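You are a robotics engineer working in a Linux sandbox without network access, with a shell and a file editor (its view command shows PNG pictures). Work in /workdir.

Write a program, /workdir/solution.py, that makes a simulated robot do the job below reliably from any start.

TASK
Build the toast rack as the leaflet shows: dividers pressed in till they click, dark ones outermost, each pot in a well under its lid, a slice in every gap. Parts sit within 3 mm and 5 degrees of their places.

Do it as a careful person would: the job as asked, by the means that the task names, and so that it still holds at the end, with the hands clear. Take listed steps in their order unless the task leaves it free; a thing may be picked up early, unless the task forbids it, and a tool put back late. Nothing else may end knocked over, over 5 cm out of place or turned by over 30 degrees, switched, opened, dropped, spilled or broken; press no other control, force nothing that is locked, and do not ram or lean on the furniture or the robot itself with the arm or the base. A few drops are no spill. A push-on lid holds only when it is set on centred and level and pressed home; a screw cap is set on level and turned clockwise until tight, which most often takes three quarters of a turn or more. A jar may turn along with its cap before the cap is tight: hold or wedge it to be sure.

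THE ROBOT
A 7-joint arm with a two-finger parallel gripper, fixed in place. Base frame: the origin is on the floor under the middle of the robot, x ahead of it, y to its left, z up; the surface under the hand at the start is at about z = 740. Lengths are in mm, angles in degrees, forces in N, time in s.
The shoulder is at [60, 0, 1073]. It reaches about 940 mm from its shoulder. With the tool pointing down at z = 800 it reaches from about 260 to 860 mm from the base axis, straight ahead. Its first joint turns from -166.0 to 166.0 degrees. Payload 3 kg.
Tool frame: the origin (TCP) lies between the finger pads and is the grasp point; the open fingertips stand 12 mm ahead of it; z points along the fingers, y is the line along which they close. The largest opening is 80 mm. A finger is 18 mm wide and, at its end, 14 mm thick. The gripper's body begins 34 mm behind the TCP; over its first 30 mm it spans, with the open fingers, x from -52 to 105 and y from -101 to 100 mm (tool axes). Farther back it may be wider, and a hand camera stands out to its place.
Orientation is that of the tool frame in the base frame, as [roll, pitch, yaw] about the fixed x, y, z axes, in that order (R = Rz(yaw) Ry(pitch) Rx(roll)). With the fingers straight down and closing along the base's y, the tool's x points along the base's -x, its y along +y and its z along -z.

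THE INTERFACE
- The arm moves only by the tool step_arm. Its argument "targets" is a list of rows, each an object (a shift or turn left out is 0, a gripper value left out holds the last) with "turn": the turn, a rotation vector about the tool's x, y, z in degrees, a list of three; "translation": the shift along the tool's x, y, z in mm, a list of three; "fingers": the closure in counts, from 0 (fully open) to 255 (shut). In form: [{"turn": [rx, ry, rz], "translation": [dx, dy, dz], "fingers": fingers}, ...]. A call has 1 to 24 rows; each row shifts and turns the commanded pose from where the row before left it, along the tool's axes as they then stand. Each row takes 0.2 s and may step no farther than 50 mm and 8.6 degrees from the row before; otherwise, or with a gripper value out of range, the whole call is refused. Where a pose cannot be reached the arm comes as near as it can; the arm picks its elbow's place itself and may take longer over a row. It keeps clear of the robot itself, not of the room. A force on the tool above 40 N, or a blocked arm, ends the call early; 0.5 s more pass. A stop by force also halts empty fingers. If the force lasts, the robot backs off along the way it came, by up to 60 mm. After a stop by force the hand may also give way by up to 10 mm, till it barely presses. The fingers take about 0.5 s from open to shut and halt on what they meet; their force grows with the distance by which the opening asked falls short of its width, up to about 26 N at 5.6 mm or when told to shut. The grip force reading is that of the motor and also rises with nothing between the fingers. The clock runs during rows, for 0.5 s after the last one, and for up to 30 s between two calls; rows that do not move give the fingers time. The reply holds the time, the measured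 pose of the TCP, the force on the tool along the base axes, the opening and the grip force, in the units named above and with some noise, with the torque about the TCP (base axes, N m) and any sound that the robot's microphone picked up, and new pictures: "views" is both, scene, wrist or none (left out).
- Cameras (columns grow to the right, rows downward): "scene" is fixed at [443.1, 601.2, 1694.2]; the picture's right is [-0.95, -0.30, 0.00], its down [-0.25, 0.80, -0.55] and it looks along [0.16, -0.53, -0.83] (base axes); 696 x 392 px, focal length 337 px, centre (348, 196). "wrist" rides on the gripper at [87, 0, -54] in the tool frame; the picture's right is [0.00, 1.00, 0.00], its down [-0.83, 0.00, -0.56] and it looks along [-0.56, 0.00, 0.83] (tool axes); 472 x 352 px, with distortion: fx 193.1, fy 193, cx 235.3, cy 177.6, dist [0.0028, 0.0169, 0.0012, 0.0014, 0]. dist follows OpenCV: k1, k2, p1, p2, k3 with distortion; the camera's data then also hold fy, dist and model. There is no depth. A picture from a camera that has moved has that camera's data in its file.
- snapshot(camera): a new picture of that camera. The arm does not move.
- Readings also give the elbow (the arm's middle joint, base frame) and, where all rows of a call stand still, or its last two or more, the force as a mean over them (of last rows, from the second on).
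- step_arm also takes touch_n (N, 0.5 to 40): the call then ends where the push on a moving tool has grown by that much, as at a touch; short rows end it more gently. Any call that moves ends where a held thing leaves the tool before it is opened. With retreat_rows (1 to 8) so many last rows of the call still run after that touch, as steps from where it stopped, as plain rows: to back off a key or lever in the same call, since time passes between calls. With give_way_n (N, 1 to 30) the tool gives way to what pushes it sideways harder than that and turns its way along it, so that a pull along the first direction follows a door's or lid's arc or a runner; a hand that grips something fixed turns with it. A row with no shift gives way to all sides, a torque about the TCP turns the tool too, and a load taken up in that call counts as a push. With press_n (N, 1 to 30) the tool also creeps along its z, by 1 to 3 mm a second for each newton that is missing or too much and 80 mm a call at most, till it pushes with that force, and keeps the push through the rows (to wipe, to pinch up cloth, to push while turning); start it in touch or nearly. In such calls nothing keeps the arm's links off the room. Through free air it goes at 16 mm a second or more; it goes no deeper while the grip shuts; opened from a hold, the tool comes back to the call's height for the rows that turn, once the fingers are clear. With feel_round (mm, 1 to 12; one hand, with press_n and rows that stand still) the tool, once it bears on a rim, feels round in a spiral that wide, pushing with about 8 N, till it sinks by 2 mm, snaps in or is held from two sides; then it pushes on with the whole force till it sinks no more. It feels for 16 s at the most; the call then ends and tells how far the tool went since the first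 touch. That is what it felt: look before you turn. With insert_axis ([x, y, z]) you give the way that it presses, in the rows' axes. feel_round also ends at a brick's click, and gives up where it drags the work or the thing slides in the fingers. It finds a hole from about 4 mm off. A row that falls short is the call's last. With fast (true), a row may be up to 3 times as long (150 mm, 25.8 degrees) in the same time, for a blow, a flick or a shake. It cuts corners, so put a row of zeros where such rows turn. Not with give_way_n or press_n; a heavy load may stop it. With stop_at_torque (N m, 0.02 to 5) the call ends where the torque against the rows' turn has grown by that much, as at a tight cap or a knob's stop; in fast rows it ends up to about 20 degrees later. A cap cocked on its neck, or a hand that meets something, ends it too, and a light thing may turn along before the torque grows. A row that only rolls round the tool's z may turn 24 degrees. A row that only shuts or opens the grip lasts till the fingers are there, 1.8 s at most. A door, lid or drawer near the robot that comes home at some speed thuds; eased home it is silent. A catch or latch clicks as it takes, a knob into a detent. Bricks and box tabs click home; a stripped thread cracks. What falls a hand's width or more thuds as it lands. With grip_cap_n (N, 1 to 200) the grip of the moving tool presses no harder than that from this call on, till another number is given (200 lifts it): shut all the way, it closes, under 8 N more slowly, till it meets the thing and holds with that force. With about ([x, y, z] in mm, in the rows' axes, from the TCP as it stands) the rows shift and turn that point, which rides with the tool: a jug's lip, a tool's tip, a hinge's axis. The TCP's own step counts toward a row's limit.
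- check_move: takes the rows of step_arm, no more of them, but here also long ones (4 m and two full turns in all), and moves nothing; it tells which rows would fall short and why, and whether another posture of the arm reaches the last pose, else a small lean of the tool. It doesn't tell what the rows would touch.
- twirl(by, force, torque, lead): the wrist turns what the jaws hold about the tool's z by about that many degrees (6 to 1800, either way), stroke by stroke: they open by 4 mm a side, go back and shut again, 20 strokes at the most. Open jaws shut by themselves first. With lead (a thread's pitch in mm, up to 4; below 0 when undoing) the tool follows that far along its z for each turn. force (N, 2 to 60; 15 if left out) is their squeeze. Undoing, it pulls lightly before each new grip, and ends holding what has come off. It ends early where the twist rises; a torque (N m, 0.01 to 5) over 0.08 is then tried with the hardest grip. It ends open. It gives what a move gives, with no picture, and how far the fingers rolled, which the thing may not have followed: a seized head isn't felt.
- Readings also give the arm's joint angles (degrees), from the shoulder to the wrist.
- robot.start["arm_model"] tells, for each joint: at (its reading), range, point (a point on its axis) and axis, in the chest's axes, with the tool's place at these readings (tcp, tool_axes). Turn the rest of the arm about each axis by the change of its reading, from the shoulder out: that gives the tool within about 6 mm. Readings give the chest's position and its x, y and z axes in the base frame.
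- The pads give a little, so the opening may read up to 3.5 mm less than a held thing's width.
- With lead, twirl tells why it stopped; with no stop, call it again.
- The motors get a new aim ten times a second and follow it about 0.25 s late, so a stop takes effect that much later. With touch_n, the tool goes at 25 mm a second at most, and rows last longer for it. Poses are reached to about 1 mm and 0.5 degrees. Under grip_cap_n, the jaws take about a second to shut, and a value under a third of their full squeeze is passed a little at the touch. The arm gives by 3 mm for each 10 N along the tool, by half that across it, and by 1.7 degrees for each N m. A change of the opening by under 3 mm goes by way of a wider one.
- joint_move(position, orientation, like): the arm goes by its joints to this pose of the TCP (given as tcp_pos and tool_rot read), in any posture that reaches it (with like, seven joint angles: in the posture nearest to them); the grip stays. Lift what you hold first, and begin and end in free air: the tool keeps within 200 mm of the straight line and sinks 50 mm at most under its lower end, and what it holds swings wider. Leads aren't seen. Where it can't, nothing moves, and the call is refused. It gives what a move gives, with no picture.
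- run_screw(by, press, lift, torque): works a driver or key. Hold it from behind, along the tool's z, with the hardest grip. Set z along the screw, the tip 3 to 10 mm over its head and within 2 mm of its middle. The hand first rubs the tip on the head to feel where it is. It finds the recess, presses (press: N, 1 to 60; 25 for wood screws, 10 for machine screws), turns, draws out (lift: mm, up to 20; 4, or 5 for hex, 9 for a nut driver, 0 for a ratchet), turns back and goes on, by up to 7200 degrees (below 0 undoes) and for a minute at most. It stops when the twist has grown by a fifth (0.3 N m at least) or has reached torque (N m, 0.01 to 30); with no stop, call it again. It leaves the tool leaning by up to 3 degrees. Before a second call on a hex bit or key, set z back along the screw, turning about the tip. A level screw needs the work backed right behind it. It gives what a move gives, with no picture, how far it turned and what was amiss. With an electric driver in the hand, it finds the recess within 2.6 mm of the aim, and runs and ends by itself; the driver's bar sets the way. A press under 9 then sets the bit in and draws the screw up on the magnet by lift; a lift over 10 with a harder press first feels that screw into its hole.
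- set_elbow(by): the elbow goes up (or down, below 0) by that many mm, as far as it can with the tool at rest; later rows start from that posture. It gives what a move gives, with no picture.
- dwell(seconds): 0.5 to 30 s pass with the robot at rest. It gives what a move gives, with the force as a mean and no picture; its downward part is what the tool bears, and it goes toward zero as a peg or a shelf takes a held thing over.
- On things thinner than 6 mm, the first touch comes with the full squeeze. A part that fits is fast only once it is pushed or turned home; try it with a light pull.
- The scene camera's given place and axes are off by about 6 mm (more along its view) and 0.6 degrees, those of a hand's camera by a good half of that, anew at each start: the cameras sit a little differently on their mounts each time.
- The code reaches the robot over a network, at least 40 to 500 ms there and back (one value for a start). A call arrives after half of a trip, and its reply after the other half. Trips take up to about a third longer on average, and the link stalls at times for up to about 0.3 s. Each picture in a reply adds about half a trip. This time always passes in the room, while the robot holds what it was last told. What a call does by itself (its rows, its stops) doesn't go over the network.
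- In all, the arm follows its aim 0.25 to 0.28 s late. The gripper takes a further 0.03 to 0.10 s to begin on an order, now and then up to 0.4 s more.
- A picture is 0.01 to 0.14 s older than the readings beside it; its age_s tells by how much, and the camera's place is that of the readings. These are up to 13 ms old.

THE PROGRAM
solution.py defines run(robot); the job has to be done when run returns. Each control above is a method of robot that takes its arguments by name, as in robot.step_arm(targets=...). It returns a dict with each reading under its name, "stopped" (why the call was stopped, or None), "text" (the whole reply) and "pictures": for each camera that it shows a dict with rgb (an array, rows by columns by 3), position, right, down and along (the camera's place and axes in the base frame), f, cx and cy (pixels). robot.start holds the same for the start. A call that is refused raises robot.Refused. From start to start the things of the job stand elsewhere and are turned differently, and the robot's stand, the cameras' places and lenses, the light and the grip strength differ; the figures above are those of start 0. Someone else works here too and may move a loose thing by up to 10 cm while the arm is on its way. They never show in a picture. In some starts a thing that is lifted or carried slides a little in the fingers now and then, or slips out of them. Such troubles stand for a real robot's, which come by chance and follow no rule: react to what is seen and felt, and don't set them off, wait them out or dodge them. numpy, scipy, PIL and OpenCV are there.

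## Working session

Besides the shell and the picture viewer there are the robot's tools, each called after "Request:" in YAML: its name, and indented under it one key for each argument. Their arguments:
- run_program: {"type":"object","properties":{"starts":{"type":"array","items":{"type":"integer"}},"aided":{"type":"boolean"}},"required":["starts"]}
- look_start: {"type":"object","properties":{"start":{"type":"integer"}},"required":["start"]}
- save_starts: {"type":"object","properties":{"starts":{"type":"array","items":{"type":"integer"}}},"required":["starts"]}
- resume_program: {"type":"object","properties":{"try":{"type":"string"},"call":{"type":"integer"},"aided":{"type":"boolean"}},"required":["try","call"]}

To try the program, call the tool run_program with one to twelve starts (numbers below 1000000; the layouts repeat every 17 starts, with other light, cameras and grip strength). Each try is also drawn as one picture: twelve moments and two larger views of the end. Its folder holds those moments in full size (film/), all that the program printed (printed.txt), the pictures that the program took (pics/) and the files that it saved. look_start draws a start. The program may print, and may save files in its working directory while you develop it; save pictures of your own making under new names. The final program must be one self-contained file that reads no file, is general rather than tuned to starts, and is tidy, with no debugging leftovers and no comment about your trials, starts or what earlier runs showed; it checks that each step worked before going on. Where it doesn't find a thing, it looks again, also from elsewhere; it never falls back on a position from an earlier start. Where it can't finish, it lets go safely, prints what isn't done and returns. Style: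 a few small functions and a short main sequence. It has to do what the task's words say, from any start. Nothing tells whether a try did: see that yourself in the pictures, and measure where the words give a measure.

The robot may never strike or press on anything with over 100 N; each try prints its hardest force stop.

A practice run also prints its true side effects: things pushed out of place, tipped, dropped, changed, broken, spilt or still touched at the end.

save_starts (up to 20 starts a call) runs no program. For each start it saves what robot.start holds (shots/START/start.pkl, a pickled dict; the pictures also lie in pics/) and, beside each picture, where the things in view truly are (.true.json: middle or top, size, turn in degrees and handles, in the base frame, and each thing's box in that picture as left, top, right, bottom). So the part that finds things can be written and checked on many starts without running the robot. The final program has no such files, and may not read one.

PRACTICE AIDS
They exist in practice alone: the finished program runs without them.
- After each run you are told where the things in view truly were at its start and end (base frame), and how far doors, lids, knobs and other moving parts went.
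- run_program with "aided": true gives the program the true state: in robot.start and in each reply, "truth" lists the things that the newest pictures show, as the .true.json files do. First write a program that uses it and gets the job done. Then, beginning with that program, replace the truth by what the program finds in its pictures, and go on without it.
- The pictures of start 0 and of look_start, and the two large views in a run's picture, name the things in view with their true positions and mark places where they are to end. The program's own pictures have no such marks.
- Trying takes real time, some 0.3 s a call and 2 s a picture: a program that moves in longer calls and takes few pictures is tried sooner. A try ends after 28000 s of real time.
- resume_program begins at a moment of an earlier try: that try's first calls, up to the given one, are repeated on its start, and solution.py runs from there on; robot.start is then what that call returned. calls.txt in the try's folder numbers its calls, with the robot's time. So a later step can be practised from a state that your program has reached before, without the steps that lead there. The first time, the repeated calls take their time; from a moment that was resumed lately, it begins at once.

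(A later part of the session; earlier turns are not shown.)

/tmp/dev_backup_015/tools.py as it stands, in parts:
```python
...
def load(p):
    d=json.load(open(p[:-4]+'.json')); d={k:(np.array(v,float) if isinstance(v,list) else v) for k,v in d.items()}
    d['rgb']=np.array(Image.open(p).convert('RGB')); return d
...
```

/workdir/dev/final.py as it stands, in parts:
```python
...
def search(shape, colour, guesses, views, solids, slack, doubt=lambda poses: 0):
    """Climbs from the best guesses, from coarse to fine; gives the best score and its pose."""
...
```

Request:
run_program:
  starts: [102,103,104,105,106,107,108,109]
  aided: false

```text
start 102: the program ran to its end; ended at 822 s after 376 calls; force stops 0; side effects: none; picture: runs/019_start102/film.png
truly, at the start (base frame, mm): marble base middle [606.0, -27.0, 753.0], turned -95.0 degrees; jam pot middle [799.0, 283.0, 764.0], turned -14.0 degrees; jam pot lid middle [724.0, 80.0, 754.0], turned -84.0 degrees; honey pot middle [693.0, 502.0, 764.0], turned -178.0 degrees; honey pot lid middle [571.0, 420.0, 764.0], turned -107.0 degrees; toast slice middle [625.0, -288.0, 804.0], turned -14.0 degrees; toast slice middle [616.0, -322.0, 804.0], turned -14.0 degrees; toast slice middle [607.0, -357.0, 804.0], turned -14.0 degrees; toast slice middle [598.0, -392.0, 804.0], turned -14.0 degrees; toast slice middle [589.0, -427.0, 804.0], turned -14.0 degrees; toast slice middle [580.0, -462.0, 804.0], turned -14.0 degrees; end divider middle [715.0, 356.0, 789.0], turned -90.0 degrees; rack divider middle [715.0, 428.0, 789.0], turned -90.0 degrees; rack divider middle [715.0, 392.0, 789.0], turned -90.0 degrees; rack divider middle [715.0, 320.0, 789.0], turned -90.0 degrees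; rack divider middle [715.0, 248.0, 789.0], turned -90.0 degrees
truly, at the end (base frame, mm): marble base middle [606.0, -27.0, 753.0], turned -95.0 degrees; jam pot lid middle [620.0, 125.0, 807.0], turned 151.0 degrees; honey pot middle [594.0, -177.0, 776.0], turned 44.0 degrees; honey pot lid middle [594.0, -178.0, 807.0], turned 156.0 degrees; toast slice middle [615.0, 64.0, 818.0], turned -4.0 degrees; toast slice middle [611.0, 27.0, 818.0], turned -5.0 degrees; toast slice middle [608.0, -9.0, 818.0], turned -5.0 degrees; toast slice middle [605.0, -44.0, 818.0], turned -5.0 degrees; toast slice middle [602.0, -81.0, 818.0], turned -4.0 degrees; toast slice middle [598.0, -117.0, 818.0], turned -5.0 degrees; rack divider middle [603.0, -63.0, 791.0], turned -95.0 degrees; rack divider middle [600.0, -99.0, 791.0], turned -95.0 degrees; end divider middle [597.0, -135.0, 791.0], turned -94.0 degrees; ribbed bread board middle [603.0, -375.0, 758.0], turned -104.0 degrees; orange napkin middle [870.0, -236.0, 747.0], its own corners [[738.0, -276.0, 741.0], [995.0, -285.0, 741.0], [1001.0, -152.0, 741.0], [740.0, -177.0, 741.0]], 47% lying open
The toast rack is built.

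start 103: the program ran to its end; ended at 873 s after 433 calls; force stops 0; side effects: none; picture: runs/019_start103/film.png
truly, at the start (base frame, mm): marble base middle [504.0, -259.0, 753.0], turned 18.0 degrees; jam pot middle [785.0, 348.0, 764.0], turned 34.0 degrees; jam pot lid middle [666.0, 373.0, 754.0], turned -42.0 degrees; honey pot middle [506.0, 144.0, 764.0], turned -49.0 degrees; honey pot lid middle [800.0, -164.0, 754.0], turned -8.0 degrees; toast slice middle [571.0, -432.0, 804.0], turned -5.0 degrees; toast slice middle [568.0, -467.0, 804.0], turned -5.0 degrees; toast slice middle [565.0, -503.0, 804.0], turned -5.0 degrees; toast slice middle [562.0, -539.0, 804.0], turned -5.0 degrees; toast slice middle [559.0, -575.0, 804.0], turned -5.0 degrees; toast slice middle [556.0, -611.0, 804.0], turned -5.0 degrees; end divider middle [715.0, 206.0, 789.0], turned -90.0 degrees; rack divider middle [715.0, 278.0, 789.0], turned -90.0 degrees; rack divider middle [715.0, 242.0, 789.0], turned -90.0 degrees; rack divider middle [715.0, 170.0, 789.0], turned -90.0 degrees; rack divider middle [715.0, 98.0, 789.0], turned -90.0 degrees
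truly, at the end (base frame, mm): marble base middle [504.0, -259.0, 753.0], turned 18.0 degrees; jam pot middle [648.0, -212.0, 776.0], turned 22.0 degrees; jam pot lid middle [646.0, -212.0, 807.0], turned -90.0 degrees; honey pot middle [360.0, -305.0, 776.0], turned -67.0 degrees; honey pot lid middle [360.0, -304.0, 807.0], turned 1.0 degrees; toast slice middle [419.0, -286.0, 818.0], turned -72.0 degrees; toast slice middle [590.0, -231.0, 818.0], turned -72.0 degrees; toast slice middle [453.0, -275.0, 818.0], turned -72.0 degrees; toast slice middle [556.0, -243.0, 818.0], turned -72.0 degrees; toast slice middle [488.0, -264.0, 818.0], turned -72.0 degrees; toast slice middle [521.0, -253.0, 818.0], turned -72.0 degrees; rack divider middle [572.0, -236.0, 791.0], turned -162.0 degrees; rack divider middle [538.0, -248.0, 791.0], turned -162.0 degrees; rack divider middle [504.0, -259.0, 791.0], turned -162.0 degrees; rack divider middle [470.0, -270.0, 791.0], turned -162.0 degrees; end divider middle [401.0, -292.0, 791.0], turned -162.0 degrees
The toast rack is built.

start 104: the program ran to its end; ended at 757 s after 406 calls; force stops 0; side effects: none; picture: runs/019_start104/film.png
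truly, at the start (base frame, mm): marble base middle [584.0, -28.0, 753.0], turned -81.0 degrees; jam pot middle [620.0, 500.0, 764.0], turned 94.0 degrees; jam pot lid middle [463.0, 329.0, 754.0], turned -33.0 degrees; honey pot middle [479.0, 237.0, 764.0], turned -127.0 degrees; honey pot lid middle [569.0, 276.0, 764.0], turned -5.0 degrees; toast slice middle [563.0, -283.0, 804.0], turned 5.0 degrees; toast slice middle [567.0, -319.0, 804.0], turned 5.0 degrees; toast slice middle [570.0, -354.0, 804.0], turned 5.0 degrees; toast slice middle [573.0, -390.0, 804.0], turned 5.0 degrees; toast slice middle [576.0, -426.0, 804.0], turned 5.0 degrees; toast slice middle [579.0, -462.0, 804.0], turned 5.0 degrees; end divider middle [665.0, 356.0, 789.0], turned -90.0 degrees; rack divider middle [665.0, 428.0, 789.0], turned -90.0 degrees; rack divider middle [665.0, 392.0, 789.0], turned -90.0 degrees; rack divider middle [665.0, 320.0, 789.0], turned -90.0 degrees; rack divider middle [665.0, 248.0, 789.0], turned -90.0 degrees
truly, at the end (base frame, mm): marble base middle [583.0, -29.0, 753.0], turned -81.0 degrees; jam pot lid middle [560.0, 121.0, 807.0], turned -8.0 degrees; honey pot middle [607.0, -179.0, 776.0], turned 130.0 degrees; honey pot lid middle [607.0, -178.0, 807.0], turned -78.0 degrees; toast slice middle [569.0, 59.0, 818.0], turned 9.0 degrees; toast slice middle [574.0, 25.0, 818.0], turned 9.0 degrees; toast slice middle [581.0, -11.0, 818.0], turned 9.0 degrees; toast slice middle [586.0, -46.0, 818.0], turned 9.0 degrees; toast slice middle [591.0, -81.0, 818.0], turned 9.0 degrees; toast slice middle [599.0, -118.0, 818.0], turned 9.0 degrees; rack divider middle [589.0, -64.0, 791.0], turned -81.0 degrees; rack divider middle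 [594.0, -100.0, 791.0], turned -81.0 degrees; end divider middle [600.0, -135.0, 791.0], turned -81.0 degrees; ribbed bread board middle [571.0, -372.0, 758.0], turned -85.0 degrees; orange napkin middle [820.0, -236.0, 747.0], its own corners [[688.0, -276.0, 741.0], [945.0, -285.0, 741.0], [951.0, -152.0, 741.0], [689.0, -178.0, 741.0]], 46% lying open; toast rack leaflet middle [919.0, 96.0, 873.0], turned -88.0 degrees
The toast rack is built.

start 105: the program ran to its end; ended at 739 s after 387 calls; force stops 0; side effects: none; picture: runs/019_start105/film.png
truly, at the start (base frame, mm): marble base middle [488.0, -163.0, 753.0], turned -133.0 degrees; jam pot middle [462.0, 245.0, 764.0], turned -33.0 degrees; jam pot lid middle [591.0, 375.0, 754.0], turned 41.0 degrees; honey pot middle [709.0, -84.0, 764.0], turned 88.0 degrees; honey pot lid middle [750.0, 9.0, 754.0], turned -73.0 degrees; toast slice middle [530.0, -434.0, 804.0], turned 7.0 degrees; toast slice middle [535.0, -470.0, 804.0], turned 7.0 degrees; toast slice middle [539.0, -506.0, 804.0], turned 7.0 degrees; toast slice middle [543.0, -542.0, 804.0], turned 7.0 degrees; toast slice middle [547.0, -577.0, 804.0], turned 7.0 degrees; toast slice middle [551.0, -613.0, 804.0], turned 7.0 degrees; end divider middle [665.0, 206.0, 789.0], turned -90.0 degrees; rack divider middle [665.0, 278.0, 789.0], turned -90.0 degrees; rack divider middle [665.0, 242.0, 789.0], turned -90.0 degrees; rack divider middle [665.0, 170.0, 789.0], turned -90.0 degrees; rack divider middle [665.0, 98.0, 789.0], turned -90.0 degrees
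truly, at the end (base frame, mm): marble base middle [488.0, -163.0, 753.0], turned -133.0 degrees; jam pot middle [592.0, -52.0, 776.0], turned -35.0 degrees; jam pot lid middle [593.0, -53.0, 807.0], turned 29.0 degrees; honey pot middle [384.0, -273.0, 776.0], turned 138.0 degrees; honey pot lid middle [386.0, -273.0, 807.0], turned -58.0 degrees; toast slice middle [549.0, -96.0, 818.0], turned -43.0 degrees; toast slice middle [526.0, -124.0, 818.0], turned -43.0 degrees; toast slice middle [500.0, -150.0, 818.0], turned -44.0 degrees; toast slice middle [476.0, -175.0, 818.0], turned -43.0 degrees; toast slice middle [452.0, -202.0, 818.0], turned -43.0 degrees; toast slice middle [426.0, -228.0, 818.0], turned -43.0 degrees; end divider middle [562.0, -84.0, 791.0], turned -134.0 degrees; rack divider middle [537.0, -110.0, 791.0], turned -133.0 degrees; rack divider middle [512.0, -137.0, 791.0], turned -134.0 degrees; rack divider middle [488.0, -163.0, 791.0], turned -133.0 degrees; rack divider middle [463.0, -189.0, 791.0], turned -133.0 degrees
honey pot: it slipped out of the fingers
The toast rack is built.

start 106: the program ran to its end; ended at 923 s after 460 calls; force stops 0; side effects: none; picture: runs/019_start106/film.png
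truly, at the start (base frame, mm): marble base middle [590.0, -183.0, 753.0], turned -179.0 degrees; jam pot middle [625.0, 210.0, 774.0], turned 167.0 degrees; jam pot lid middle [835.0, 334.0, 754.0], turned 14.0 degrees; honey pot middle [557.0, -37.0, 764.0], turned 72.0 degrees; honey pot lid middle [717.0, 328.0, 754.0], turned 8.0 degrees; toast slice middle [622.0, -437.0, 804.0], turned 11.0 degrees; toast slice middle [629.0, -472.0, 804.0], turned 11.0 degrees; toast slice middle [636.0, -508.0, 804.0], turned 11.0 degrees; toast slice middle [643.0, -543.0, 804.0], turned 11.0 degrees; toast slice middle [650.0, -578.0, 804.0], turned 11.0 degrees; toast slice middle [657.0, -614.0, 804.0], turned 11.0 degrees; end divider middle [765.0, 206.0, 789.0], turned -90.0 degrees; rack divider middle [765.0, 278.0, 789.0], turned -90.0 degrees; rack divider middle [765.0, 242.0, 789.0], turned -90.0 degrees; rack divider middle [765.0, 170.0, 789.0], turned -90.0 degrees; rack divider middle [765.0, 98.0, 789.0], turned -90.0 degrees
truly, at the end (base frame, mm): marble base middle [590.0, -183.0, 753.0], turned -179.0 degrees; jam pot middle [740.0, -181.0, 776.0], turned 138.0 degrees; jam pot lid middle [741.0, -181.0, 807.0], turned -25.0 degrees; honey pot middle [439.0, -186.0, 776.0], turned -120.0 degrees; honey pot lid middle [439.0, -188.0, 807.0], turned -97.0 degrees; toast slice middle [500.0, -185.0, 818.0], turned -89.0 degrees; toast slice middle [535.0, -185.0, 818.0], turned -89.0 degrees; toast slice middle [679.0, -183.0, 818.0], turned -89.0 degrees; toast slice middle [572.0, -184.0, 818.0], turned -89.0 degrees; toast slice middle [643.0, -183.0, 818.0], turned -89.0 degrees; toast slice middle [607.0, -183.0, 818.0], turned 91.0 degrees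; rack divider middle [662.0, -182.0, 791.0], turned -179.0 degrees; rack divider middle [626.0, -183.0, 791.0], turned -179.0 degrees; rack divider middle [590.0, -183.0, 791.0], turned -179.0 degrees; rack divider middle [554.0, -184.0, 791.0], turned -179.0 degrees; rack divider middle [518.0, -185.0, 791.0], turned -179.0 degrees
honey pot: it slipped out of the fingers
The toast rack is built.

start 107: the program ran to its end; ended at 824 s after 421 calls; force stops 0; side effects: none; picture: runs/019_start107/film.png
truly, at the start (base frame, mm): marble base middle [594.0, -40.0, 753.0], turned -95.0 degrees; jam pot middle [515.0, 420.0, 764.0], turned 81.0 degrees; jam pot lid middle [541.0, 349.0, 759.0], turned -73.0 degrees; honey pot middle [687.0, 510.0, 764.0], turned -39.0 degrees; honey pot lid middle [741.0, -34.0, 754.0], turned -67.0 degrees; toast slice middle [623.0, -288.0, 804.0], turned 1.0 degrees; toast slice middle [624.0, -324.0, 804.0], turned 1.0 degrees; toast slice middle [625.0, -360.0, 804.0], turned 1.0 degrees; toast slice middle [626.0, -396.0, 804.0], turned 1.0 degrees; toast slice middle [627.0, -432.0, 804.0], turned 1.0 degrees; toast slice middle [628.0, -468.0, 804.0], turned 1.0 degrees; end divider middle [715.0, 356.0, 789.0], turned -90.0 degrees; rack divider middle [715.0, 428.0, 789.0], turned -90.0 degrees; rack divider middle [715.0, 392.0, 789.0], turned -90.0 degrees; rack divider middle [715.0, 320.0, 789.0], turned -90.0 degrees; rack divider middle [715.0, 248.0, 789.0], turned -90.0 degrees
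truly, at the end (base frame, mm): marble base middle [594.0, -40.0, 753.0], turned -95.0 degrees; jam pot middle [607.0, 111.0, 776.0], turned 112.0 degrees; jam pot lid middle [608.0, 110.0, 807.0], turned -68.0 degrees; honey pot middle [582.0, -191.0, 776.0], turned -178.0 degrees; honey pot lid middle [582.0, -189.0, 807.0], turned -84.0 degrees; toast slice middle [601.0, 49.0, 818.0], turned -4.0 degrees; toast slice middle [598.0, 14.0, 818.0], turned -5.0 degrees; toast slice middle [596.0, -21.0, 818.0], turned -5.0 degrees; toast slice middle [591.0, -58.0, 818.0], turned -4.0 degrees; toast slice middle [590.0, -93.0, 818.0], turned -5.0 degrees; toast slice middle [586.0, -129.0, 818.0], turned -5.0 degrees; end divider middle [602.0, 68.0, 791.0], turned -95.0 degrees; rack divider middle [591.0, -76.0, 791.0], turned -95.0 degrees; rack divider middle [588.0, -112.0, 791.0], turned -95.0 degrees; end divider middle [585.0, -147.0, 791.0], turned -95.0 degrees; ribbed bread board middle [625.0, -378.0, 758.0], turned -89.0 degrees
light divider: it slipped out of the fingers
dark divider: it slipped out of the fingers
honey lid: it is not where it was
The toast rack is built.

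start 108: the program ran to its end; ended at 1104 s after 493 calls; force stops 0; side effects: none; picture: runs/019_start108/film.png
truly, at the start (base frame, mm): marble base middle [549.0, -16.0, 753.0], turned -165.0 degrees; jam pot middle [590.0, 290.0, 770.0], turned 78.0 degrees; jam pot lid middle [864.0, 160.0, 754.0], turned -74.0 degrees; honey pot middle [858.0, 294.0, 764.0], turned -78.0 degrees; honey pot lid middle [574.0, 154.0, 754.0], turned 16.0 degrees; toast slice middle [647.0, -334.0, 804.0], turned -7.0 degrees; toast slice middle [643.0, -369.0, 804.0], turned -7.0 degrees; toast slice middle [638.0, -405.0, 804.0], turned -7.0 degrees; toast slice middle [634.0, -441.0, 804.0], turned -7.0 degrees; toast slice middle [629.0, -477.0, 804.0], turned -7.0 degrees; toast slice middle [625.0, -512.0, 804.0], turned -7.0 degrees; end divider middle [765.0, 306.0, 789.0], turned -90.0 degrees; rack divider middle [765.0, 378.0, 789.0], turned -90.0 degrees; rack divider middle [765.0, 342.0, 789.0], turned -90.0 degrees; rack divider middle [765.0, 270.0, 789.0], turned -90.0 degrees; rack divider middle [765.0, 198.0, 789.0], turned -90.0 degrees
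truly, at the end (base frame, mm): marble base middle [548.0, -16.0, 753.0], turned -165.0 degrees; jam pot middle [695.0, 23.0, 776.0], turned 44.0 degrees; jam pot lid middle [694.0, 24.0, 807.0], turned -152.0 degrees; honey pot middle [403.0, -55.0, 776.0], turned -45.0 degrees; honey pot lid middle [403.0, -55.0, 807.0], turned -9.0 degrees; toast slice middle [463.0, -40.0, 818.0], turned -75.0 degrees; toast slice middle [636.0, 7.0, 818.0], turned -75.0 degrees; toast slice middle [497.0, -30.0, 818.0], turned -75.0 degrees; toast slice middle [601.0, -3.0, 818.0], turned -75.0 degrees; toast slice middle [532.0, -20.0, 818.0], turned -75.0 degrees; toast slice middle [567.0, -11.0, 818.0], turned -75.0 degrees; end divider middle [653.0, 12.0, 791.0], turned -165.0 degrees; rack divider middle [618.0, 3.0, 791.0], turned -165.0 degrees; rack divider middle [583.0, -7.0, 791.0], turned -165.0 degrees; rack divider middle [548.0, -16.0, 791.0], turned -165.0 degrees; rack divider middle [514.0, -26.0, 791.0], turned -165.0 degrees
jam lid: it slipped out of the fingers
jam lid: the fingers did not close on it
The toast rack is built.

start 109: the program ran to its end; ended at 741 s after 384 calls; force stops 0; side effects: none; picture: runs/019_start109/film.png
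truly, at the start (base frame, mm): marble base middle [541.0, -225.0, 753.0], turned -100.0 degrees; jam pot middle [477.0, 245.0, 764.0], turned 130.0 degrees; jam pot lid middle [753.0, -51.0, 754.0], turned 4.0 degrees; honey pot middle [624.0, 319.0, 764.0], turned 121.0 degrees; honey pot lid middle [682.0, -149.0, 754.0], turned 61.0 degrees; toast slice middle [530.0, -479.0, 804.0], turned 3.0 degrees; toast slice middle [532.0, -515.0, 804.0], turned 3.0 degrees; toast slice middle [533.0, -551.0, 804.0], turned 3.0 degrees; toast slice middle [535.0, -587.0, 804.0], turned 3.0 degrees; toast slice middle [537.0, -623.0, 804.0], turned 3.0 degrees; toast slice middle [539.0, -659.0, 804.0], turned 3.0 degrees; end divider middle [665.0, 156.0, 789.0], turned -90.0 degrees; rack divider middle [665.0, 228.0, 789.0], turned -90.0 degrees; rack divider middle [665.0, 192.0, 789.0], turned -90.0 degrees; rack divider middle [665.0, 120.0, 789.0], turned -90.0 degrees; rack divider middle [665.0, 48.0, 789.0], turned -90.0 degrees
truly, at the end (base frame, mm): marble base middle [540.0, -225.0, 753.0], turned -100.0 degrees; jam pot lid middle [568.0, -77.0, 807.0], turned 40.0 degrees; honey pot middle [514.0, -373.0, 776.0], turned 6.0 degrees; honey pot lid middle [514.0, -374.0, 807.0], turned -26.0 degrees; toast slice middle [556.0, -136.0, 818.0], turned -10.0 degrees; toast slice middle [550.0, -172.0, 818.0], turned -10.0 degrees; toast slice middle [544.0, -207.0, 818.0], turned -10.0 degrees; toast slice middle [536.0, -243.0, 818.0], turned -10.0 degrees; toast slice middle [532.0, -278.0, 818.0], turned -10.0 degrees; toast slice middle [524.0, -314.0, 818.0], turned -10.0 degrees; rack divider middle [534.0, -260.0, 791.0], turned -100.0 degrees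; rack divider middle [528.0, -296.0, 791.0], turned -100.0 degrees; end divider middle [521.0, -331.0, 791.0], turned -100.0 degrees; ribbed bread board middle [534.0, -569.0, 758.0], turned -87.0 degrees; orange napkin middle [821.0, -435.0, 747.0], its own corners [[688.0, -475.0, 741.0], [945.0, -485.0, 741.0], [951.0, -352.0, 741.0], [692.0, -370.0, 741.0]], 47% lying open
The toast rack is built.
```

```bash
cd /workdir; ls runs/019_start102 runs/019_start102/film; cat dev/ev.py; cp solution.py dev/final_019.py
```

```text
runs/019_start102:
calls.txt
film
film.png
pics
printed.txt
solution.py

runs/019_start102/film:
00_0s.png
01_40s.png
02_101s.png
03_158s.png
04_196s.png
05_248s.png
06_295s.png
07_367s.png
08_454s.png
09_563s.png
10_701s.png
11_822s.png
import sys,glob,pickle,re,os,numpy as np
def tidy(s): return re.sub(r'\.(?=[ \]])','',re.sub(r'  +',' ',s)).replace('[ ','[').replace(' ]',']').rstrip()
def final(d):
    L=pickle.load(open(d+'/log.pkl','rb')); 
    if not any(l['truth'] for l in L): return ''
    seen={}
    for l in L:
        b=[t for t in l['truth'] if t['name']=='marble base']
        if not b: continue
        b=b[0]; P={t['name']:np.array(t['centre']) for t in l['truth']}; a=np.radians(b['yaw']); u=np.array([np.cos(a),np.sin(a),0]); v=np.array([-u[1],u[0],0])
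        for t in l['truth']:
            c=np.subtract(t['centre'],b['centre']); x,y=c@v,c@u
            if abs(x)>30 or abs(y)>170 or t is b: continue
            n=t['name']; y0=(np.floor(y/36)+.5)*36 if 'toast' in n else round(y/36)*36 if 'div' in n else 151*np.sign(y); z0=818 if 'toast' in n else 791 if 'div' in n else 807 if 'lid' in n else 776
            if abs(t['centre'][2]-z0)<14: seen[n,y0]=(x,y-y0,t['centre'][2]-z0,abs(t['tilt']-90*('toast' in n)),abs((t['yaw']-b['yaw']+45)%90-45)*('pot' not in n))
    o=''
    for k in('div','pot$','lid','toast'):
        E=np.array([e for (n,_),e in seen.items() if re.search(k,n)])
        o+=f" {k[:3]} {len(E)}"+(f" {np.linalg.norm(E[:,:3],axis=1).max():.1f}mm {E[:,3:].max():.0f}d" if len(E) else '')
    if len(E): o+=' x'+str(E[:,0].round(1))+' y'+str(E[:,1].round(1))
    return tidy(o)
for d in sorted(x for a in sys.argv[1].split(',') for x in glob.glob(f'/workdir/runs/{a}*')):
    T=open(d+'/out.txt').read().splitlines(); print('==',os.path.basename(d),T[-1][:60],final(d))
    for l in T[:-1]:
        m=re.search(r'#\d+ (\w+) (\w+) (\w+) (\S+)',l); show=True
        if m:
            f,v=m[1],m[4]
            if f=='judge': show=False if v=='0.00' or m[3]=='base' else float(v)<.22 and ' err' in l and max(abs(float(x)) for x in re.search(r'err \[(.*?)\]',l)[1].split())<15
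            if f=='spot': show=False
            if f=='examine': show=float(v)<.78 or not re.search(r'tilt 0(/0)? ',l) or m[3] in('divider','slice') or v=='1.00'
            if f=='find_holder': show=float(v)<.33 or int(l.split()[0])>100
            if f=='plan': show=l.count('lean 0 ')<2 or 'up [0. 0. 1.]' not in l.replace('-0.','0.').replace('  ',' ').replace('[ ','[')
            if f=='check_hold': show='slid [0. 0. 0.]' not in l
            if f in('enter','insert'): show=v!='True'
        if show and len(sys.argv)<3 or not m: print('  ',tidy(l)[:170])
```

View /workdir/runs/019_start107/film.png

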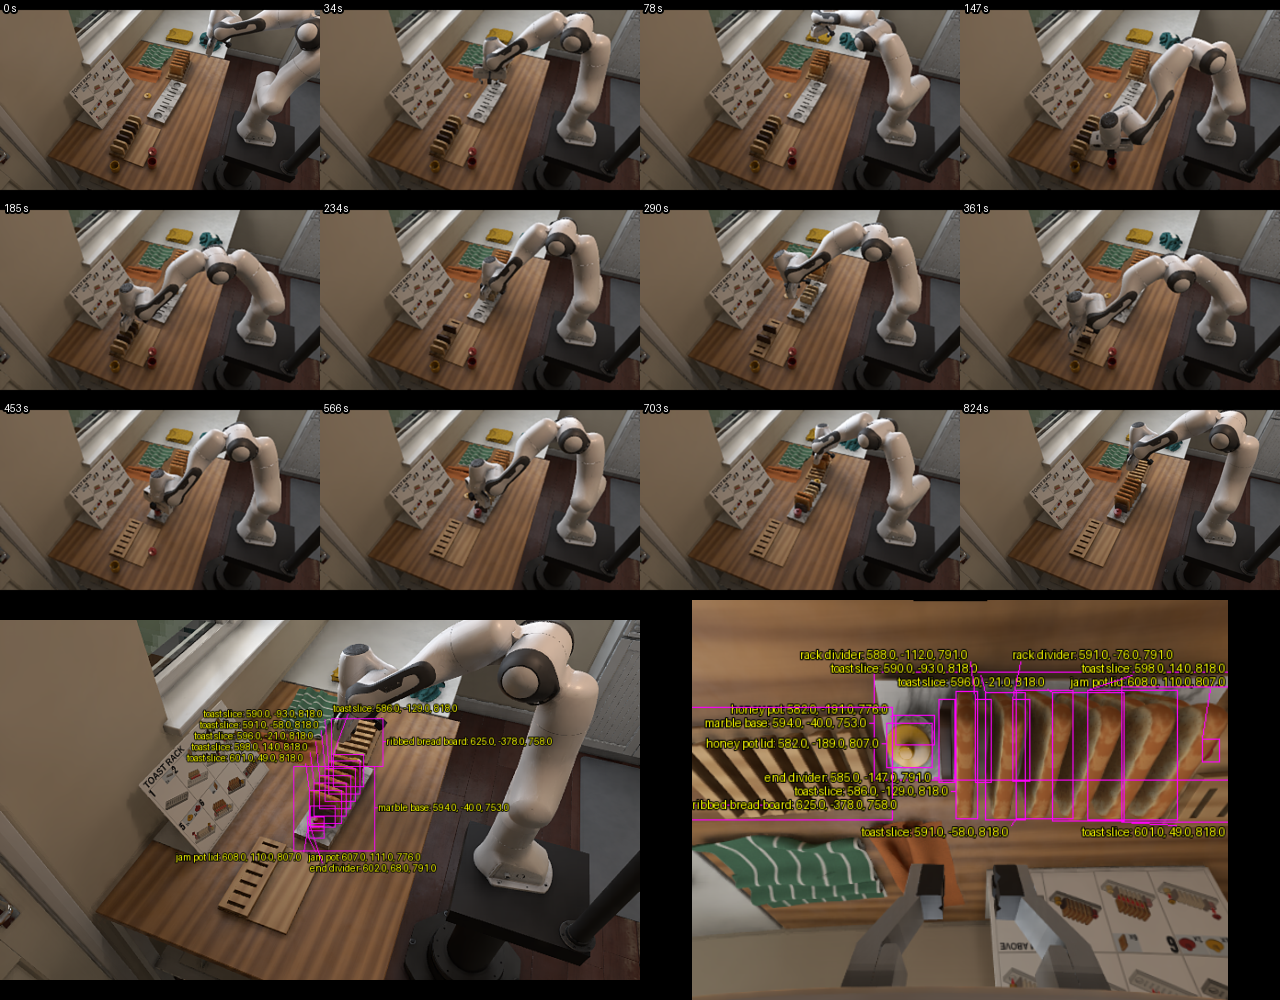

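```bash
cd /workdir/dev; cat > lidchk.py <<'E'
import glob,pickle,numpy as np,re
np.set_printoptions(precision=1,suppress=True,linewidth=200)
d=sorted(glob.glob('/workdir/runs/018*'))[3]
L=pickle.load(open(d+'/log.pkl','rb')); print(d,len(L),L[100].keys()); print({k:str(v)[:150] for k,v in L[100].items()})
T=open(d+'/out.txt').read().splitlines()
for l in T:
    if 'lid' in l and ('insert' in l or 'enter' in l or 'check_hold' in l): print(l[:170])
E
python3 lidchk.py; cat x_trace.py | head -50
```

```text
STD={'clock','tcp_pos','tool_rot','wrist_force','wrist_torque','gripper_width','grasp_force','joint angles','elbow','chest position','chest axes','mean force',"joints allow a turn about the tool's z of"}
class Traced:
    def __init__(s, robot):
        s.r = robot; s.start = robot.start; s.Refused = robot.Refused; s.f = open('trace.txt', 'w'); s.n = 0
    def __getattr__(s, name):
        def call(**kw):
            o = getattr(s.r, name)(**kw); s.n += 1
            t = kw.pop('targets', [])
            if 'tcp_pos' in o:
                print(s.n, o['clock'], len(t), [r['fingers'] for r in t if 'fingers' in r] or '', kw or '', o['tcp_pos'], o['tool_rot'], 'F', o.get('mean force', o['wrist_force']), 'T', o['wrist_torque'], 'w', o['gripper_width'], o['grasp_force'], [l[:130] for l in o['text'].split('\n') if l.split(':')[0] not in STD] or '', 'J', o['joint angles'], file=s.f, flush=True)
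            else: print(s.n, name, kw, file=s.f, flush=True)
            return o
        return callTraceback (most recent call last):
  File "/workdir/dev/lidchk.py", line 4, in <module>
    L=pickle.load(open(d+'/log.pkl','rb')); print(d,len(L),L[100].keys()); print({k:str(v)[:150] for k,v in L[100].items()})
                                                           ~^^^^^
IndexError: list index out of range
```

```bash
cd /workdir/dev; cat > lidchk.py <<'E'
import glob,pickle,numpy as np,re
for d in sorted(glob.glob('/workdir/runs/018*'))[2:5]:
    T=open(d+'/trace.txt').read().splitlines(); print(d)
    idx=[i for i,l in enumerate(T) if "'touch_n': 15" in l and 13<float(re.search(r' w (\S+)',l)[1])]
    for i in idx:
        for l in T[i-3:i+4]: print('  ',re.sub(r'[\[\]\',{}]','',l.split(' T ')[0]), re.findall(r'heard[^\]]*',l) or '')
        print()
E
python3 lidchk.py
```

```text
/workdir/runs/018_start47
   441 993.8 1   394.4 -52.5 830.5 -179.6 0.0 156.2 F 0.0 -0.4 -0.9 
   442 996.3 9  touch_n: 12 394.1 -52.2 823.5 -179.6 -0.1 156.2 F -0.11 0.22 -0.49 
   443 997.9 5  give_way_n: 1 394.1 -52.2 823.5 -179.6 0.0 156.2 F 0.09 0.11 -0.65 
   444 999.6 7  touch_n: 15 394.6 -52.2 820.6 -179.7 0.0 156.2 F 0.8 1.0 -0.1 
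   445 1000.5 1   394.4 -52.3 820.6 -179.6 0.0 156.2 F -0.32 0.13 0.76 
   446 1002.1 5  give_way_n: 1 394.5 -52.4 820.6 -179.6 0.0 156.2 F 0.08 0.3 0.32 
   447 1003.6 3 140  394.5 -52.4 820.6 -179.6 0.0 156.2 F 0.17 0.18 0.12 

   482 1073.0 1   572.9 -297.0 830.8 -180.0 0.1 156.0 F 0.4 0.1 -0.7 
   483 1075.5 9  touch_n: 12 572.7 -297.0 823.8 -180.0 0.1 156.0 F -0.05 0.08 -0.18 
   484 1077.2 5  give_way_n: 1 572.7 -297.0 823.7 -180.0 0.1 156.0 F 0.0 -0.09 -0.5 
   485 1079.3 7  touch_n: 15 573.3 -296.6 820.5 -180.0 0.2 156.0 F -0.45 0.47 7.69 
   486 1080.2 1   573.3 -296.6 820.6 -180.0 0.1 156.0 F -0.2 -0.6 0.1 
   487 1081.9 5  give_way_n: 1 573.3 -296.6 820.6 -180.0 0.1 156.0 F -0.17 -0.33 0.41 
   488 1083.3 3 140  573.3 -296.6 820.6 -180.0 0.1 156.0 F 0.18 -0.07 0.07 

/workdir/runs/018_start48
   322 623.0 1   446.1 -39.2 829.7 -179.8 0.0 148.0 F 1.0 -0.5 -0.8 
   323 625.5 9  touch_n: 12 445.8 -36.4 821.5 -179.8 0.0 148.0 F 0.04 -0.08 -0.48 
   324 627.1 5  give_way_n: 1 445.8 -36.4 821.5 -179.8 0.0 148.0 F 0.09 -0.27 -0.21 
   325 629.0 6  touch_n: 15 446.9 -37.5 819.5 -179.9 0.0 148.0 F -2.76 0.46 8.52 
   326 629.9 1   446.9 -37.5 819.6 -179.8 0.0 148.0 F -0.6 -0.2 1.1 
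   327 631.5 5  give_way_n: 1 446.9 -37.5 819.6 -179.8 0.0 148.0 F -0.43 -0.16 0.39 
   328 633.0 3 140  446.9 -37.5 819.6 -179.8 0.0 148.0 F 0.03 -0.06 0.1 

   369 712.3 1   588.3 -303.9 830.6 179.6 -9.8 117.7 F -0.1 -0.2 0.5 
   370 714.8 9  touch_n: 12 588.3 -304.0 824.0 179.6 -9.8 117.7 F 0.05 -0.14 -0.45 
   371 716.4 5  give_way_n: 1 588.3 -304.0 824.0 179.6 -9.8 117.7 F -0.14 -0.24 -0.3 
   372 718.5 7  touch_n: 15 589.2 -304.5 820.3 179.7 -9.7 117.7 F -3.3 1.13 7.92 
   373 719.3 1   590.2 -304.5 820.3 180.0 -9.4 117.7 F -0.6 -0.1 1.4 
   374 721.0 5  give_way_n: 1 590.2 -304.5 820.3 180.0 -9.4 117.7 F -0.43 0.19 0.29 
   375 722.5 3 140  590.2 -304.5 820.3 180.0 -9.4 117.7 F 0.0 -0.15 0.15 

/workdir/runs/018_start49
   330 688.1 1   511.1 -94.3 831.3 179.6 0.0 116.8 F -0.5 -0.2 -0.5 
   331 690.5 9  touch_n: 12 511.5 -94.1 824.4 179.6 0.0 116.8 F 0.09 0.04 -0.11 
   332 692.0 5  give_way_n: 1 511.5 -94.1 824.4 179.6 0.0 116.8 F -0.04 0.09 -0.62 
   333 694.0 7  touch_n: 15 512.0 -94.1 820.0 179.6 0.1 116.7 F -2.25 0.34 7.33 
   334 694.8 1   512.1 -94.1 820.1 179.6 0.0 116.8 F 0.1 0.0 0.9 
   335 696.3 5  give_way_n: 1 512.1 -94.1 820.1 179.6 0.0 116.8 F -0.21 -0.1 0.2 
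   336 697.7 3 140  512.1 -94.1 820.1 179.6 0.0 116.8 F 0.02 0.08 0.02 

   370 762.9 1   495.4 -395.0 830.5 -179.7 -0.1 117.1 F -0.2 -0.1 -0.5 
   371 765.3 9  touch_n: 12 495.4 -394.9 822.7 -179.7 -0.1 117.1 F -0.27 -0.03 -0.38 
   372 766.9 5  give_way_n: 1 495.4 -394.9 822.7 -179.7 -0.1 117.1 F 0.0 0.09 -0.42 
   373 768.8 7  touch_n: 15 495.8 -395.3 819.7 -179.9 0.0 117.1 F -1.48 1.0 6.26 
   374 769.6 1   495.9 -395.3 819.7 -179.9 0.0 117.1 F 0.7 -0.7 0.4 
   375 771.1 5  give_way_n: 1 495.9 -395.3 819.7 -179.9 0.0 117.1 F 0.07 0.09 0.22 
   376 772.5 3 140  495.9 -395.3 819.7 -179.9 0.0 117.1 F 0.24 0.0 -0.1 
```

```bash
cd /workdir/dev && cat p_view.py p_search.py; cat ed.py; awk 'length>120' final.py | wc -l; awk 'length>130' final.py | wc -l; python3 -m pyflakes final.py 2>&1 | head
```

```text
# ---------------------------------------------------------------- pictures

def camera_pose(picture):
    pose = np.eye(4)
    pose[:3] = np.transpose([picture[key] for key in ("right", "down", "along", "position")])
    return pose


class View:
    """An undistorted picture and its camera, with the fingers masked out."""

    def __init__(self, picture, pose, tool, opening, white):
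        picture = {"fy": picture["f"], "dist": [0] * 5, **picture}
        self.lens = np.array([[picture["f"], 0, picture["cx"]], [0, picture["fy"], picture["cy"]], [0, 0, 1]])
        self.pose, self.white, rgb = pose, white, np.float32(picture["rgb"])
        maps = cv2.initUndistortRectifyMap(self.lens, np.array(picture["dist"], float), None, self.lens,
                                           rgb.shape[1::-1], cv2.CV_32FC1)
        self.rgb = np.maximum(cv2.remap(rgb, *maps, cv2.INTER_CUBIC, borderMode=cv2.BORDER_REPLICATE), 0)
        self.clear = cv2.remap(np.pad(np.ones_like(rgb[6:-20, 4:-4, 0]), ((6, 20), (4, 4))), *maps, cv2.INTER_NEAREST)
        for side in (-1, 1):
            finger = lattice([-13, 13], side * (opening / 2 + np.array([-3, 22])), [15, -34])
            cv2.fillConvexPoly(self.clear, cv2.convexHull(np.int32(self.pixels(carry(tool, finger)))), 0)

    @property
    def eye(self):
        return self.pose[:3, 3]

    def pixels(self, points):
        rays = (points - self.eye) @ (self.pose[:3, :3] @ self.lens.T)
        return rays[..., :2] / np.maximum(rays[..., 2:], 1e-3)

    def across(self, points, tangents):
        """Unit normals of edges in the picture."""
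        step = unit(self.pixels(points + tangents) - self.pixels(points))
        return step[..., ::-1] * [-1, 1]


def sample(image, pixels):
    flat = np.float32(pixels).reshape(-1, 1, 2)
    values = [cv2.remap(image, flat[i:i + 30000], None, cv2.INTER_LINEAR) for i in range(0, len(flat), 30000)]
    return np.concatenate(values or [[]]).reshape(pixels.shape[:-1] + image.shape[2:])


def hidden(points, eye, solids):
    """Which points lie behind a solid."""
    result = np.zeros(len(points), bool)
    for _, planes in solids:
        near, far = (p @ planes[:, :3].T + planes[:, 3] + 0.4 for p in (eye, points))
        crossing = near / (near - far + 1e-9)
        result |= np.where(near > far, crossing, 0).max(1) < np.where(near <= far, crossing, 1).min(1).clip(max=1)
    return result


def facing(edges, eye):
    """Which edge samples show from the eye, or from several, and which of them lie on an outline."""
    first, second = (eye @ edges[:, i, :3].T > (edges[:, i] * edges[:, 0]).sum(1) for i in (2, 3))
    fold = (edges[:, 2] * edges[:, 3]).sum(1)
    return (first != second) | (first & ((fold < 0.7) | (fold > 0.9999))), first != second


def visible_edges(shape, view, solids):
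    edges = shape.edges[facing(shape.edges, view.eye)[0]]
    edges = edges[sample(view.clear, view.pixels(edges[:, 0, :3])) > 0.99]
    return edges[~hidden(edges[:, 0, :3], view.eye, shape.solids + solids)]


def match_edges(edges, view, reach):
    """Finds the picture's edge near each sample.

    A row holds the point, the pixels gained per mm that it moves, the pixels missing and a weight,
    which is higher for edges that run in a rare direction.
    """
    points = edges[:, 0, :3]
    pixels, across = view.pixels(points), view.across(points, edges[:, 1, :3])
    steps = np.arange(-reach - 2, reach + 2.1, 0.5)
    probes = pixels[:, None] + steps[:, None] * across[:, None]
    profile = sample(view.rgb, probes)
    slope = ndimage.gaussian_filter1d(profile, 1.2, axis=1, order=1, mode="nearest")
    strength = np.linalg.norm(slope / (profile.mean(1, keepdims=True) + 15), axis=2) * sample(view.clear, probes)
    left, middle, right = strength[:, 2:-4], strength[:, 3:-3], strength[:, 4:-2]
    merit = (middle > np.maximum(left, right)) * middle / (middle + 0.1) * np.exp(-(steps[3:-3] / reach) ** 2)
    best = np.arange(len(points)), merit.argmax(1)
    miss = (steps[3:-3] + 0.25 * (right - left) / np.maximum(2 * middle - left - right, 1e-6))[best]
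    gain = np.transpose([((view.pixels(points + axis) - pixels) * across).sum(1) for axis in np.eye(3)])
    parallels = ((across @ across.T) ** 8).sum(1) + 2
    return np.column_stack([points, gain, miss, merit[best] * (0.5 * len(points) / parallels) ** 0.7])[merit[best] > 0]


def levers(matches, frame):
    """Pixels gained per mm and per degree that the points move about the frame's axes."""
    points, gain = matches[:, :3], matches[:, 3:6]
    return np.hstack([gain @ frame[:3, :3], np.radians(np.cross(points - frame[:3, 3], gain) @ frame[:3, :3])])


def robust_step(gains, matches, slack, so_far, tolerance):
    """Least squares that discounts outliers and keeps the whole correction within about its slack."""
    gains, miss, merit = gains * slack, matches[:, 6], matches[:, 7]
    step = np.zeros(len(slack))
    for scale in (3 * tolerance, 1.5 * tolerance, tolerance, tolerance):
        weighted = gains.T * merit / (1 + ((miss - gains @ step) / scale) ** 2) ** 2
        step = np.linalg.solve(weighted @ gains + np.eye(len(slack)), weighted @ miss - so_far / np.maximum(slack, 1e-9))
    return step * slack


def motion(step):
    return shift(*step[:3]) @ turn(*step[3:])


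def fit(shape, pose, views, solids, slack, reaches=(10, 8, 5, 3, 2)):
    """Moves the shape, along and about its own axes, onto the edges in the pictures."""
    so_far = np.zeros(6)
    for reach in reaches:
        placed = shape.at(pose)
        matches = np.vstack([match_edges(visible_edges(placed, v, solids), v, reach) for v in views])
        step = robust_step(levers(matches, pose), matches, np.array(slack), so_far, reach / 2)
        pose, so_far = pose @ motion(step), so_far + step
    return pose


def calibrate(shape, pose, views, solids):
    """Finds how the camera sits on its mount from several views of one thing, and corrects the views."""
    mount, so_far, slack = np.eye(4), np.zeros(12), np.array([*FLAT, 3, 3, 3, 0.5, 0.5, 0.5])
    for reach in (8, 6, 4, 3, 2, 2, 2):
        found = [match_edges(visible_edges(shape.at(pose), v, solids), v, reach) for v in views]
        gains = np.vstack([np.hstack([levers(m, pose), -levers(m, v.pose)]) for m, v in zip(found, views)])
        step = robust_step(gains, np.vstack(found), slack, so_far, reach / 2)
        pose, mount, so_far = pose @ motion(step[:6]), mount @ motion(step[6:]), so_far + step
        for view in views:
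            view.pose = view.pose @ motion(step[6:])
    return pose, mount


# ---------------------------------------------------------------- searching

def ramp(values, low, high):
    return np.clip((values - low) / (high - low), 0, 1)


def tint(view, colour):
    """How much each pixel looks like that material, from 0 to 1."""
    red, green, blue = cv2.split((cv2.GaussianBlur(view.rgb, (0, 0), 0.7) + 3) / view.white)
    warm, sunny = np.log(red / green), np.log(green / blue)
    light = ramp(sunny - 1.45 * warm, -0.025, 0.025) * ramp(sunny, 0.12, 0.2) * ramp(sunny, 0.7, 0.5) * ramp(red, 0.3, 0.45)
    dark = ramp(red, 0.56, 0.42) * ramp(sunny - warm, 0.1, 0) * ramp(warm - sunny, 0.4, 0.25)
    return {
        "white": ramp(np.hypot(warm, sunny), 0.25, 0.15) * ramp(red, 0.35, 0.5),
        "wood": ramp(warm, 0.08, 0.14) * ramp(warm, 0.46, 0.4) * ramp(red, 0.3, 0.4),
        "light": light, "dark": dark, "divider": np.maximum(light, dark),
        "toast": ramp(red * (warm + sunny), 0.55, 0.75) * ramp(warm - 0.4 * sunny, 0, 0.08),
        "jam": ramp(warm - 1.2 * sunny, 0.15, 0.35),
        "honey": ramp(sunny - 1.8 * warm, 0.05, 0.3) * ramp(warm, 0, 0.1),
    }[colour]


def clue_maps(view, colour, blur):
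    """Per pixel: the doubled direction of edges, the slope of the material's tint, and the tint."""
    logs = cv2.GaussianBlur(np.log(view.rgb + 15), (0, 0), 0.8)
    dy, dx = np.gradient(logs, axis=(0, 1))
    grain = np.dstack([(dx * dx - dy * dy).sum(2), (2 * dx * dy).sum(2)]) / ((dx * dx + dy * dy).sum(2) + 0.006)[..., None]
    material = tint(view, colour)
    slope = np.dstack(np.gradient(material)[::-1])
    return cv2.GaussianBlur(np.dstack([grain * (1 + blur / 4), slope * 2.5 * (0.5 + blur)]), (0, 0), blur), material


def skyline(view, solids):
    """Per pixel: how far below the camera things still show, for the fingers and the solids in the way."""
    depth = 1000 * view.clear
    for corners, _ in sorted(solids, key=lambda solid: solid[0][:, 2].max()):
        outline, below = view.pixels(corners), view.eye[2] - corners[:, 2].max()
        if below > 0 and np.abs(outline).max() < 5000:
            cv2.fillConvexPoly(depth, cv2.convexHull(np.int32(outline + 0.5)), below + 5)
    return cv2.erode(depth * view.clear, np.ones((3, 3)))


def scorer(shape, colour, views, solids, blur):
    """A function that tells for many poses of the shape how well each agrees with the pictures."""
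    middle = np.append(shape.middle, 1)
    edges = shape.edges[RANDOM.permutation(len(shape.edges))[:int(700 / blur)]]
    maps = [(*clue_maps(view, colour, blur), skyline(view, solids)) for view in views]

    def scores(poses):
        total, count, expected = np.zeros((3, len(poses)))
        for view, (clues, material, depth) in zip(views, maps):
            shown, outline = facing(edges, np.einsum("kij,ki->kj", poses[:, :3, :3], view.eye - poses[:, :3, 3]))
            expected += shown.sum(1) / len(views)
            points = np.moveaxis(poses[:, :3] @ edges[:, 0].T, 1, 2)[shown]
            pixels = view.pixels(points)
            free = sample(depth, np.round(pixels)) > abs(view.eye[2] - points[:, 2])
            pose, edge = (index[free] for index in np.nonzero(shown))
            points, pixels, axes = points[free], pixels[free], poses[pose, :3, :3]
            nx, ny = view.across(points, np.einsum("nij,nj->ni", axes, edges[edge, 1, :3])).T
            ox, oy = (view.pixels(points + np.einsum("nij,nj->ni", axes, edges[:, 2:, :3].sum(1)[edge])) - pixels).T
            cos, sin, gx, gy = sample(clues, pixels).T
            inward = -np.sign(nx * ox + ny * oy) * (nx * gx + ny * gy) * outline[pose, edge]
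            filled = sample(material, 0.7 * pixels + 0.3 * view.pixels(poses[:, :3] @ middle)[pose]) - 1
            total += np.bincount(pose, cos * (nx * nx - ny * ny) + sin * 2 * nx * ny + inward + 0.5 * filled, len(poses))
            count += np.bincount(pose, minlength=len(poses))
        return total / (count + 0.12 * len(views) * expected)

    return lambda poses: np.concatenate([scores(poses[i:i + 2000]) for i in range(0, len(poses), 2000)])


def jitter(spread, count):
    """Random small motions."""
    steps = RANDOM.normal(size=(count, 6)) * spread
    poses = np.tile(np.eye(4), (count, 1, 1))
    poses[:, :3, :3], poses[:, :3, 3] = Rotation.from_rotvec(steps[:, 3:], degrees=True).as_matrix(), steps[:, :3]
    return poses


def search(shape, colour, guesses, views, solids, slack, doubt=lambda poses: 0):
    """Climbs from the best guesses, from coarse to fine; gives the best score and its pose."""
    middle, radius = shape.middle, np.linalg.norm(shape.points.std(0))
    for blur, keep, strides in ((4, 80, (10, 7, 5)), (2, 30, (5, 3, 2)), (1, 6, ())):
        scores = scorer(shape, colour, views, solids, blur)
        guesses = guesses[np.argsort(doubt(guesses) - scores(guesses))[:keep]]
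        for stride in strides:
            spread = stride * np.repeat([0.7, 40 / radius], 3) * np.sign(slack)
            moves = shift(*middle) @ np.vstack([[np.eye(4)], jitter(spread, 24)]) @ shift(*-middle)
            trials = np.concatenate(guesses[:, None] @ moves)
            best = (scores(trials) - doubt(trials)).reshape(-1, len(moves)).argmax(1)
            guesses = trials[np.arange(len(best)) * len(moves) + best]
    poses = np.array([fit(shape, pose, views, solids, slack, (3, 2, 2)) for pose in guesses])
    marks = scores(poses) - doubt(poses)
    return marks.max(), poses[marks.argmax()]


def plan_view(colour, views, height):
    """The share of that material on a level plane, cell by cell."""
    cells = lattice(*[np.arange(-1200, 1200, 5.0)] * 2, [height]).reshape(480, 480, 3)
    shown = sum(sample(np.dstack([tint(v, colour) * v.clear, v.clear]), v.pixels(cells)) for v in views)
    return cells, shown[..., 0] / (shown[..., 1] + 0.3)


def table_outline(views, point):
    """The sides of the rectangle round the wood that adjoins the point."""
    cells, share = plan_view("wood", views, TABLE_Z)
    wood, bridge = ndimage.binary_opening(share > 0.6, iterations=6), near(point, 120)(cells) > 0.3
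    patches, _ = ndimage.label(wood | bridge)
    top = cells[wood & (patches == patches[bridge][0])]
    return ConvexHull(cv2.boxPoints(cv2.minAreaRect(np.float32(top[:, :2])))).equations


def inside(outline, points):
    """How far the points lie inside a convex outline."""
    return -(points[..., :2] @ outline[:, :2].T + outline[:, 2]).max(-1)


def likely_spots(colour, views, height, size, count, prior):
    """Random places at that height, drawn where the pictures show a patch of that material and size."""
    cells, share = plan_view(colour, views, height)
    patch = cv2.GaussianBlur(share, (0, 0), size / 20) - cv2.GaussianBlur(share, (0, 0), size / 6)
    weight = ((np.maximum(patch, 0) ** 3 + 1e-4) * prior(cells)).ravel()
    return RANDOM.choice(cells.reshape(-1, 3), count, p=weight / weight.sum())


def spun(spots, attitudes):
    """Poses at the spots, each in one of the attitudes and turned at random about the vertical."""
    poses = jitter([2, 2, 0, 0, 0, 1000], len(spots)) @ RANDOM.choice(attitudes, len(spots))
    poses[:, :3, 3] += spots
    return poses


def brightest_white(views):
    colours = np.vstack([view.rgb[view.clear > 0][::7] for view in views])
    return np.median(colours[colours[:, 2] >= np.percentile(colours[:, 2], 96)], axis=0)


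def relief(solids, margin):
    """A function that gives the height of the tallest thing within the margin of points."""
    cell, corners = max(1.5, margin / 8), np.vstack([c[:, :2] for c, _ in solids] or [(0, 0)])
    origin = corners.min(0) - margin - 40
    heights = np.full(np.int32((corners.max(0) + margin + 40 - origin) / cell)[::-1], TABLE_Z, np.float32)
    for corners, planes in solids:
        outline = cv2.convexHull(np.int32(np.round((corners[:, :2] - origin) / cell)))
        x, y, width, length = cv2.boundingRect(outline)
        rows, columns = np.nonzero(cv2.fillConvexPoly(np.zeros((length, width), np.uint8), outline - [x, y], 1))
        roofs = planes[planes[:, 2] > 0.15]
        tops = -((np.transpose([columns + x, rows + y]) * cell + origin) @ roofs[:, :2].T + roofs[:, 3]) / roofs[:, 2]
        heights[rows + y, columns + x] = np.maximum(heights[rows + y, columns + x], tops.min(1).clip(max=corners[:, 2].max()))
    brush = cv2.getStructuringElement(cv2.MORPH_ELLIPSE, (2 * round(abs(margin) / cell) + 1,) * 2)
    heights = (cv2.dilate if margin > 0 else cv2.erode)(heights, brush)

    def height_at(points):
        index = np.int32((points[..., :2] - origin) / cell + 0.5).clip(0, np.subtract(heights.shape[::-1], 1))
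        return heights[index[..., 1], index[..., 0]]

    return height_at


def headroom(poses, points, height_at):
    """For each pose, how far its points stay above the relief."""
    gaps = [[]]
    for i in range(0, len(poses), 1000):
        placed = points @ poses[i:i + 1000, :3, :3].transpose(0, 2, 1) + poses[i:i + 1000, None, :3, 3]
        gaps.append((placed[..., 2] - height_at(placed)).min(1))
    return np.concatenate(gaps)


def hollowness(pot_pose, views):
    """Positive where the pictures show an open mouth at the pot's top: darker than the rim round it."""
    evidence = []
    for view in views:
        if unit(view.eye - carry(pot_pose, [0, 0, 48])) @ pot_pose[:3, 2] > 0.3:
            rim, core = (view.pixels(carry(pot_pose, np.insert(arc(r), 2, 47.5, axis=1))) for r in (22.3, 17))
            clear = sample(view.clear, rim) > 0.99
            evidence += list(np.log((sample(view.rgb, rim)[clear, 0] + 5) / (sample(view.rgb, core)[clear, 0] + 5)))
    return np.median(evidence) - 0.2 if evidence else 0.0


def colours_at(points, views):
    return np.vstack([sample(v.rgb, v.pixels(points))[sample(v.clear, v.pixels(points)) > 0.99] for v in views])


def near(centre, radius):
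    return lambda points: np.exp(-(np.linalg.norm(points[..., :2] - centre[:2], axis=-1) / radius) ** 4)


def seen_from_above(shape):
    """Leaves out the edges that a row of parts mostly hides from itself."""
    if len(shape.solids) < 4:
        return shape
    edges = shape.edges[shape.edges[:, 2:, 2].max(1) > 0.3]
    return Shape(edges[~hidden(edges[:, 0, :3], 300 * UP, shape.solids)], shape.solids)


def squared(shape, pose):
    """The pose turned about the shape's middle until its steepest axis is plumb."""
    axis, middle = pose[:3, abs(pose[2, :3]).argmax()], carry(pose, shape.middle)
    tilt = unit(np.cross(axis * np.sign(axis[2]), UP)) * bearing((abs(axis[2]), np.hypot(*axis[:2])))
    return shift(*middle) @ turn(*tilt) @ shift(*-middle) @ pose


def levelled(shape, pose, ground):
    """Stands a nearly level pose squarely on the ground, if that is flat."""
    level = squared(shape, pose)
    skin = carry(level, shape.skin)
    gap, tilt = (skin[:, 2] - ground(skin)).min(), np.linalg.norm(turn_of(between(pose, level)))
    return shift(z=-gap) @ level if tilt < 9 and abs(gap) < 4 and np.ptp(ground(skin)) < 1 else pose
def sub(f,*pairs):
    s=open('/workdir/dev/'+f).read()
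    for a,b in zip(pairs[::2],pairs[1::2]):
        assert s.count(a)==1,(f,s.count(a),a[:70]); s=s.replace(a,b)
    open('/workdir/dev/'+f,'w').write(s)
def redef(f,text):
    import re
    s=open('/workdir/dev/'+f).read()
    for t in re.split(r'\n\n\n(?=def )',text.strip('\n')):
        name=re.match(r'def (\w+)',t)[1]; m=re.search(rf'^def {name}\(.*?(?=\n\n\n|\n*\Z)',s,re.S|re.M); assert m,name
        s=s[:m.start()]+t+s[m.end():]
    open('/workdir/dev/'+f,'w').write(s)
27
1
python3.13: No module named pyflakes
```

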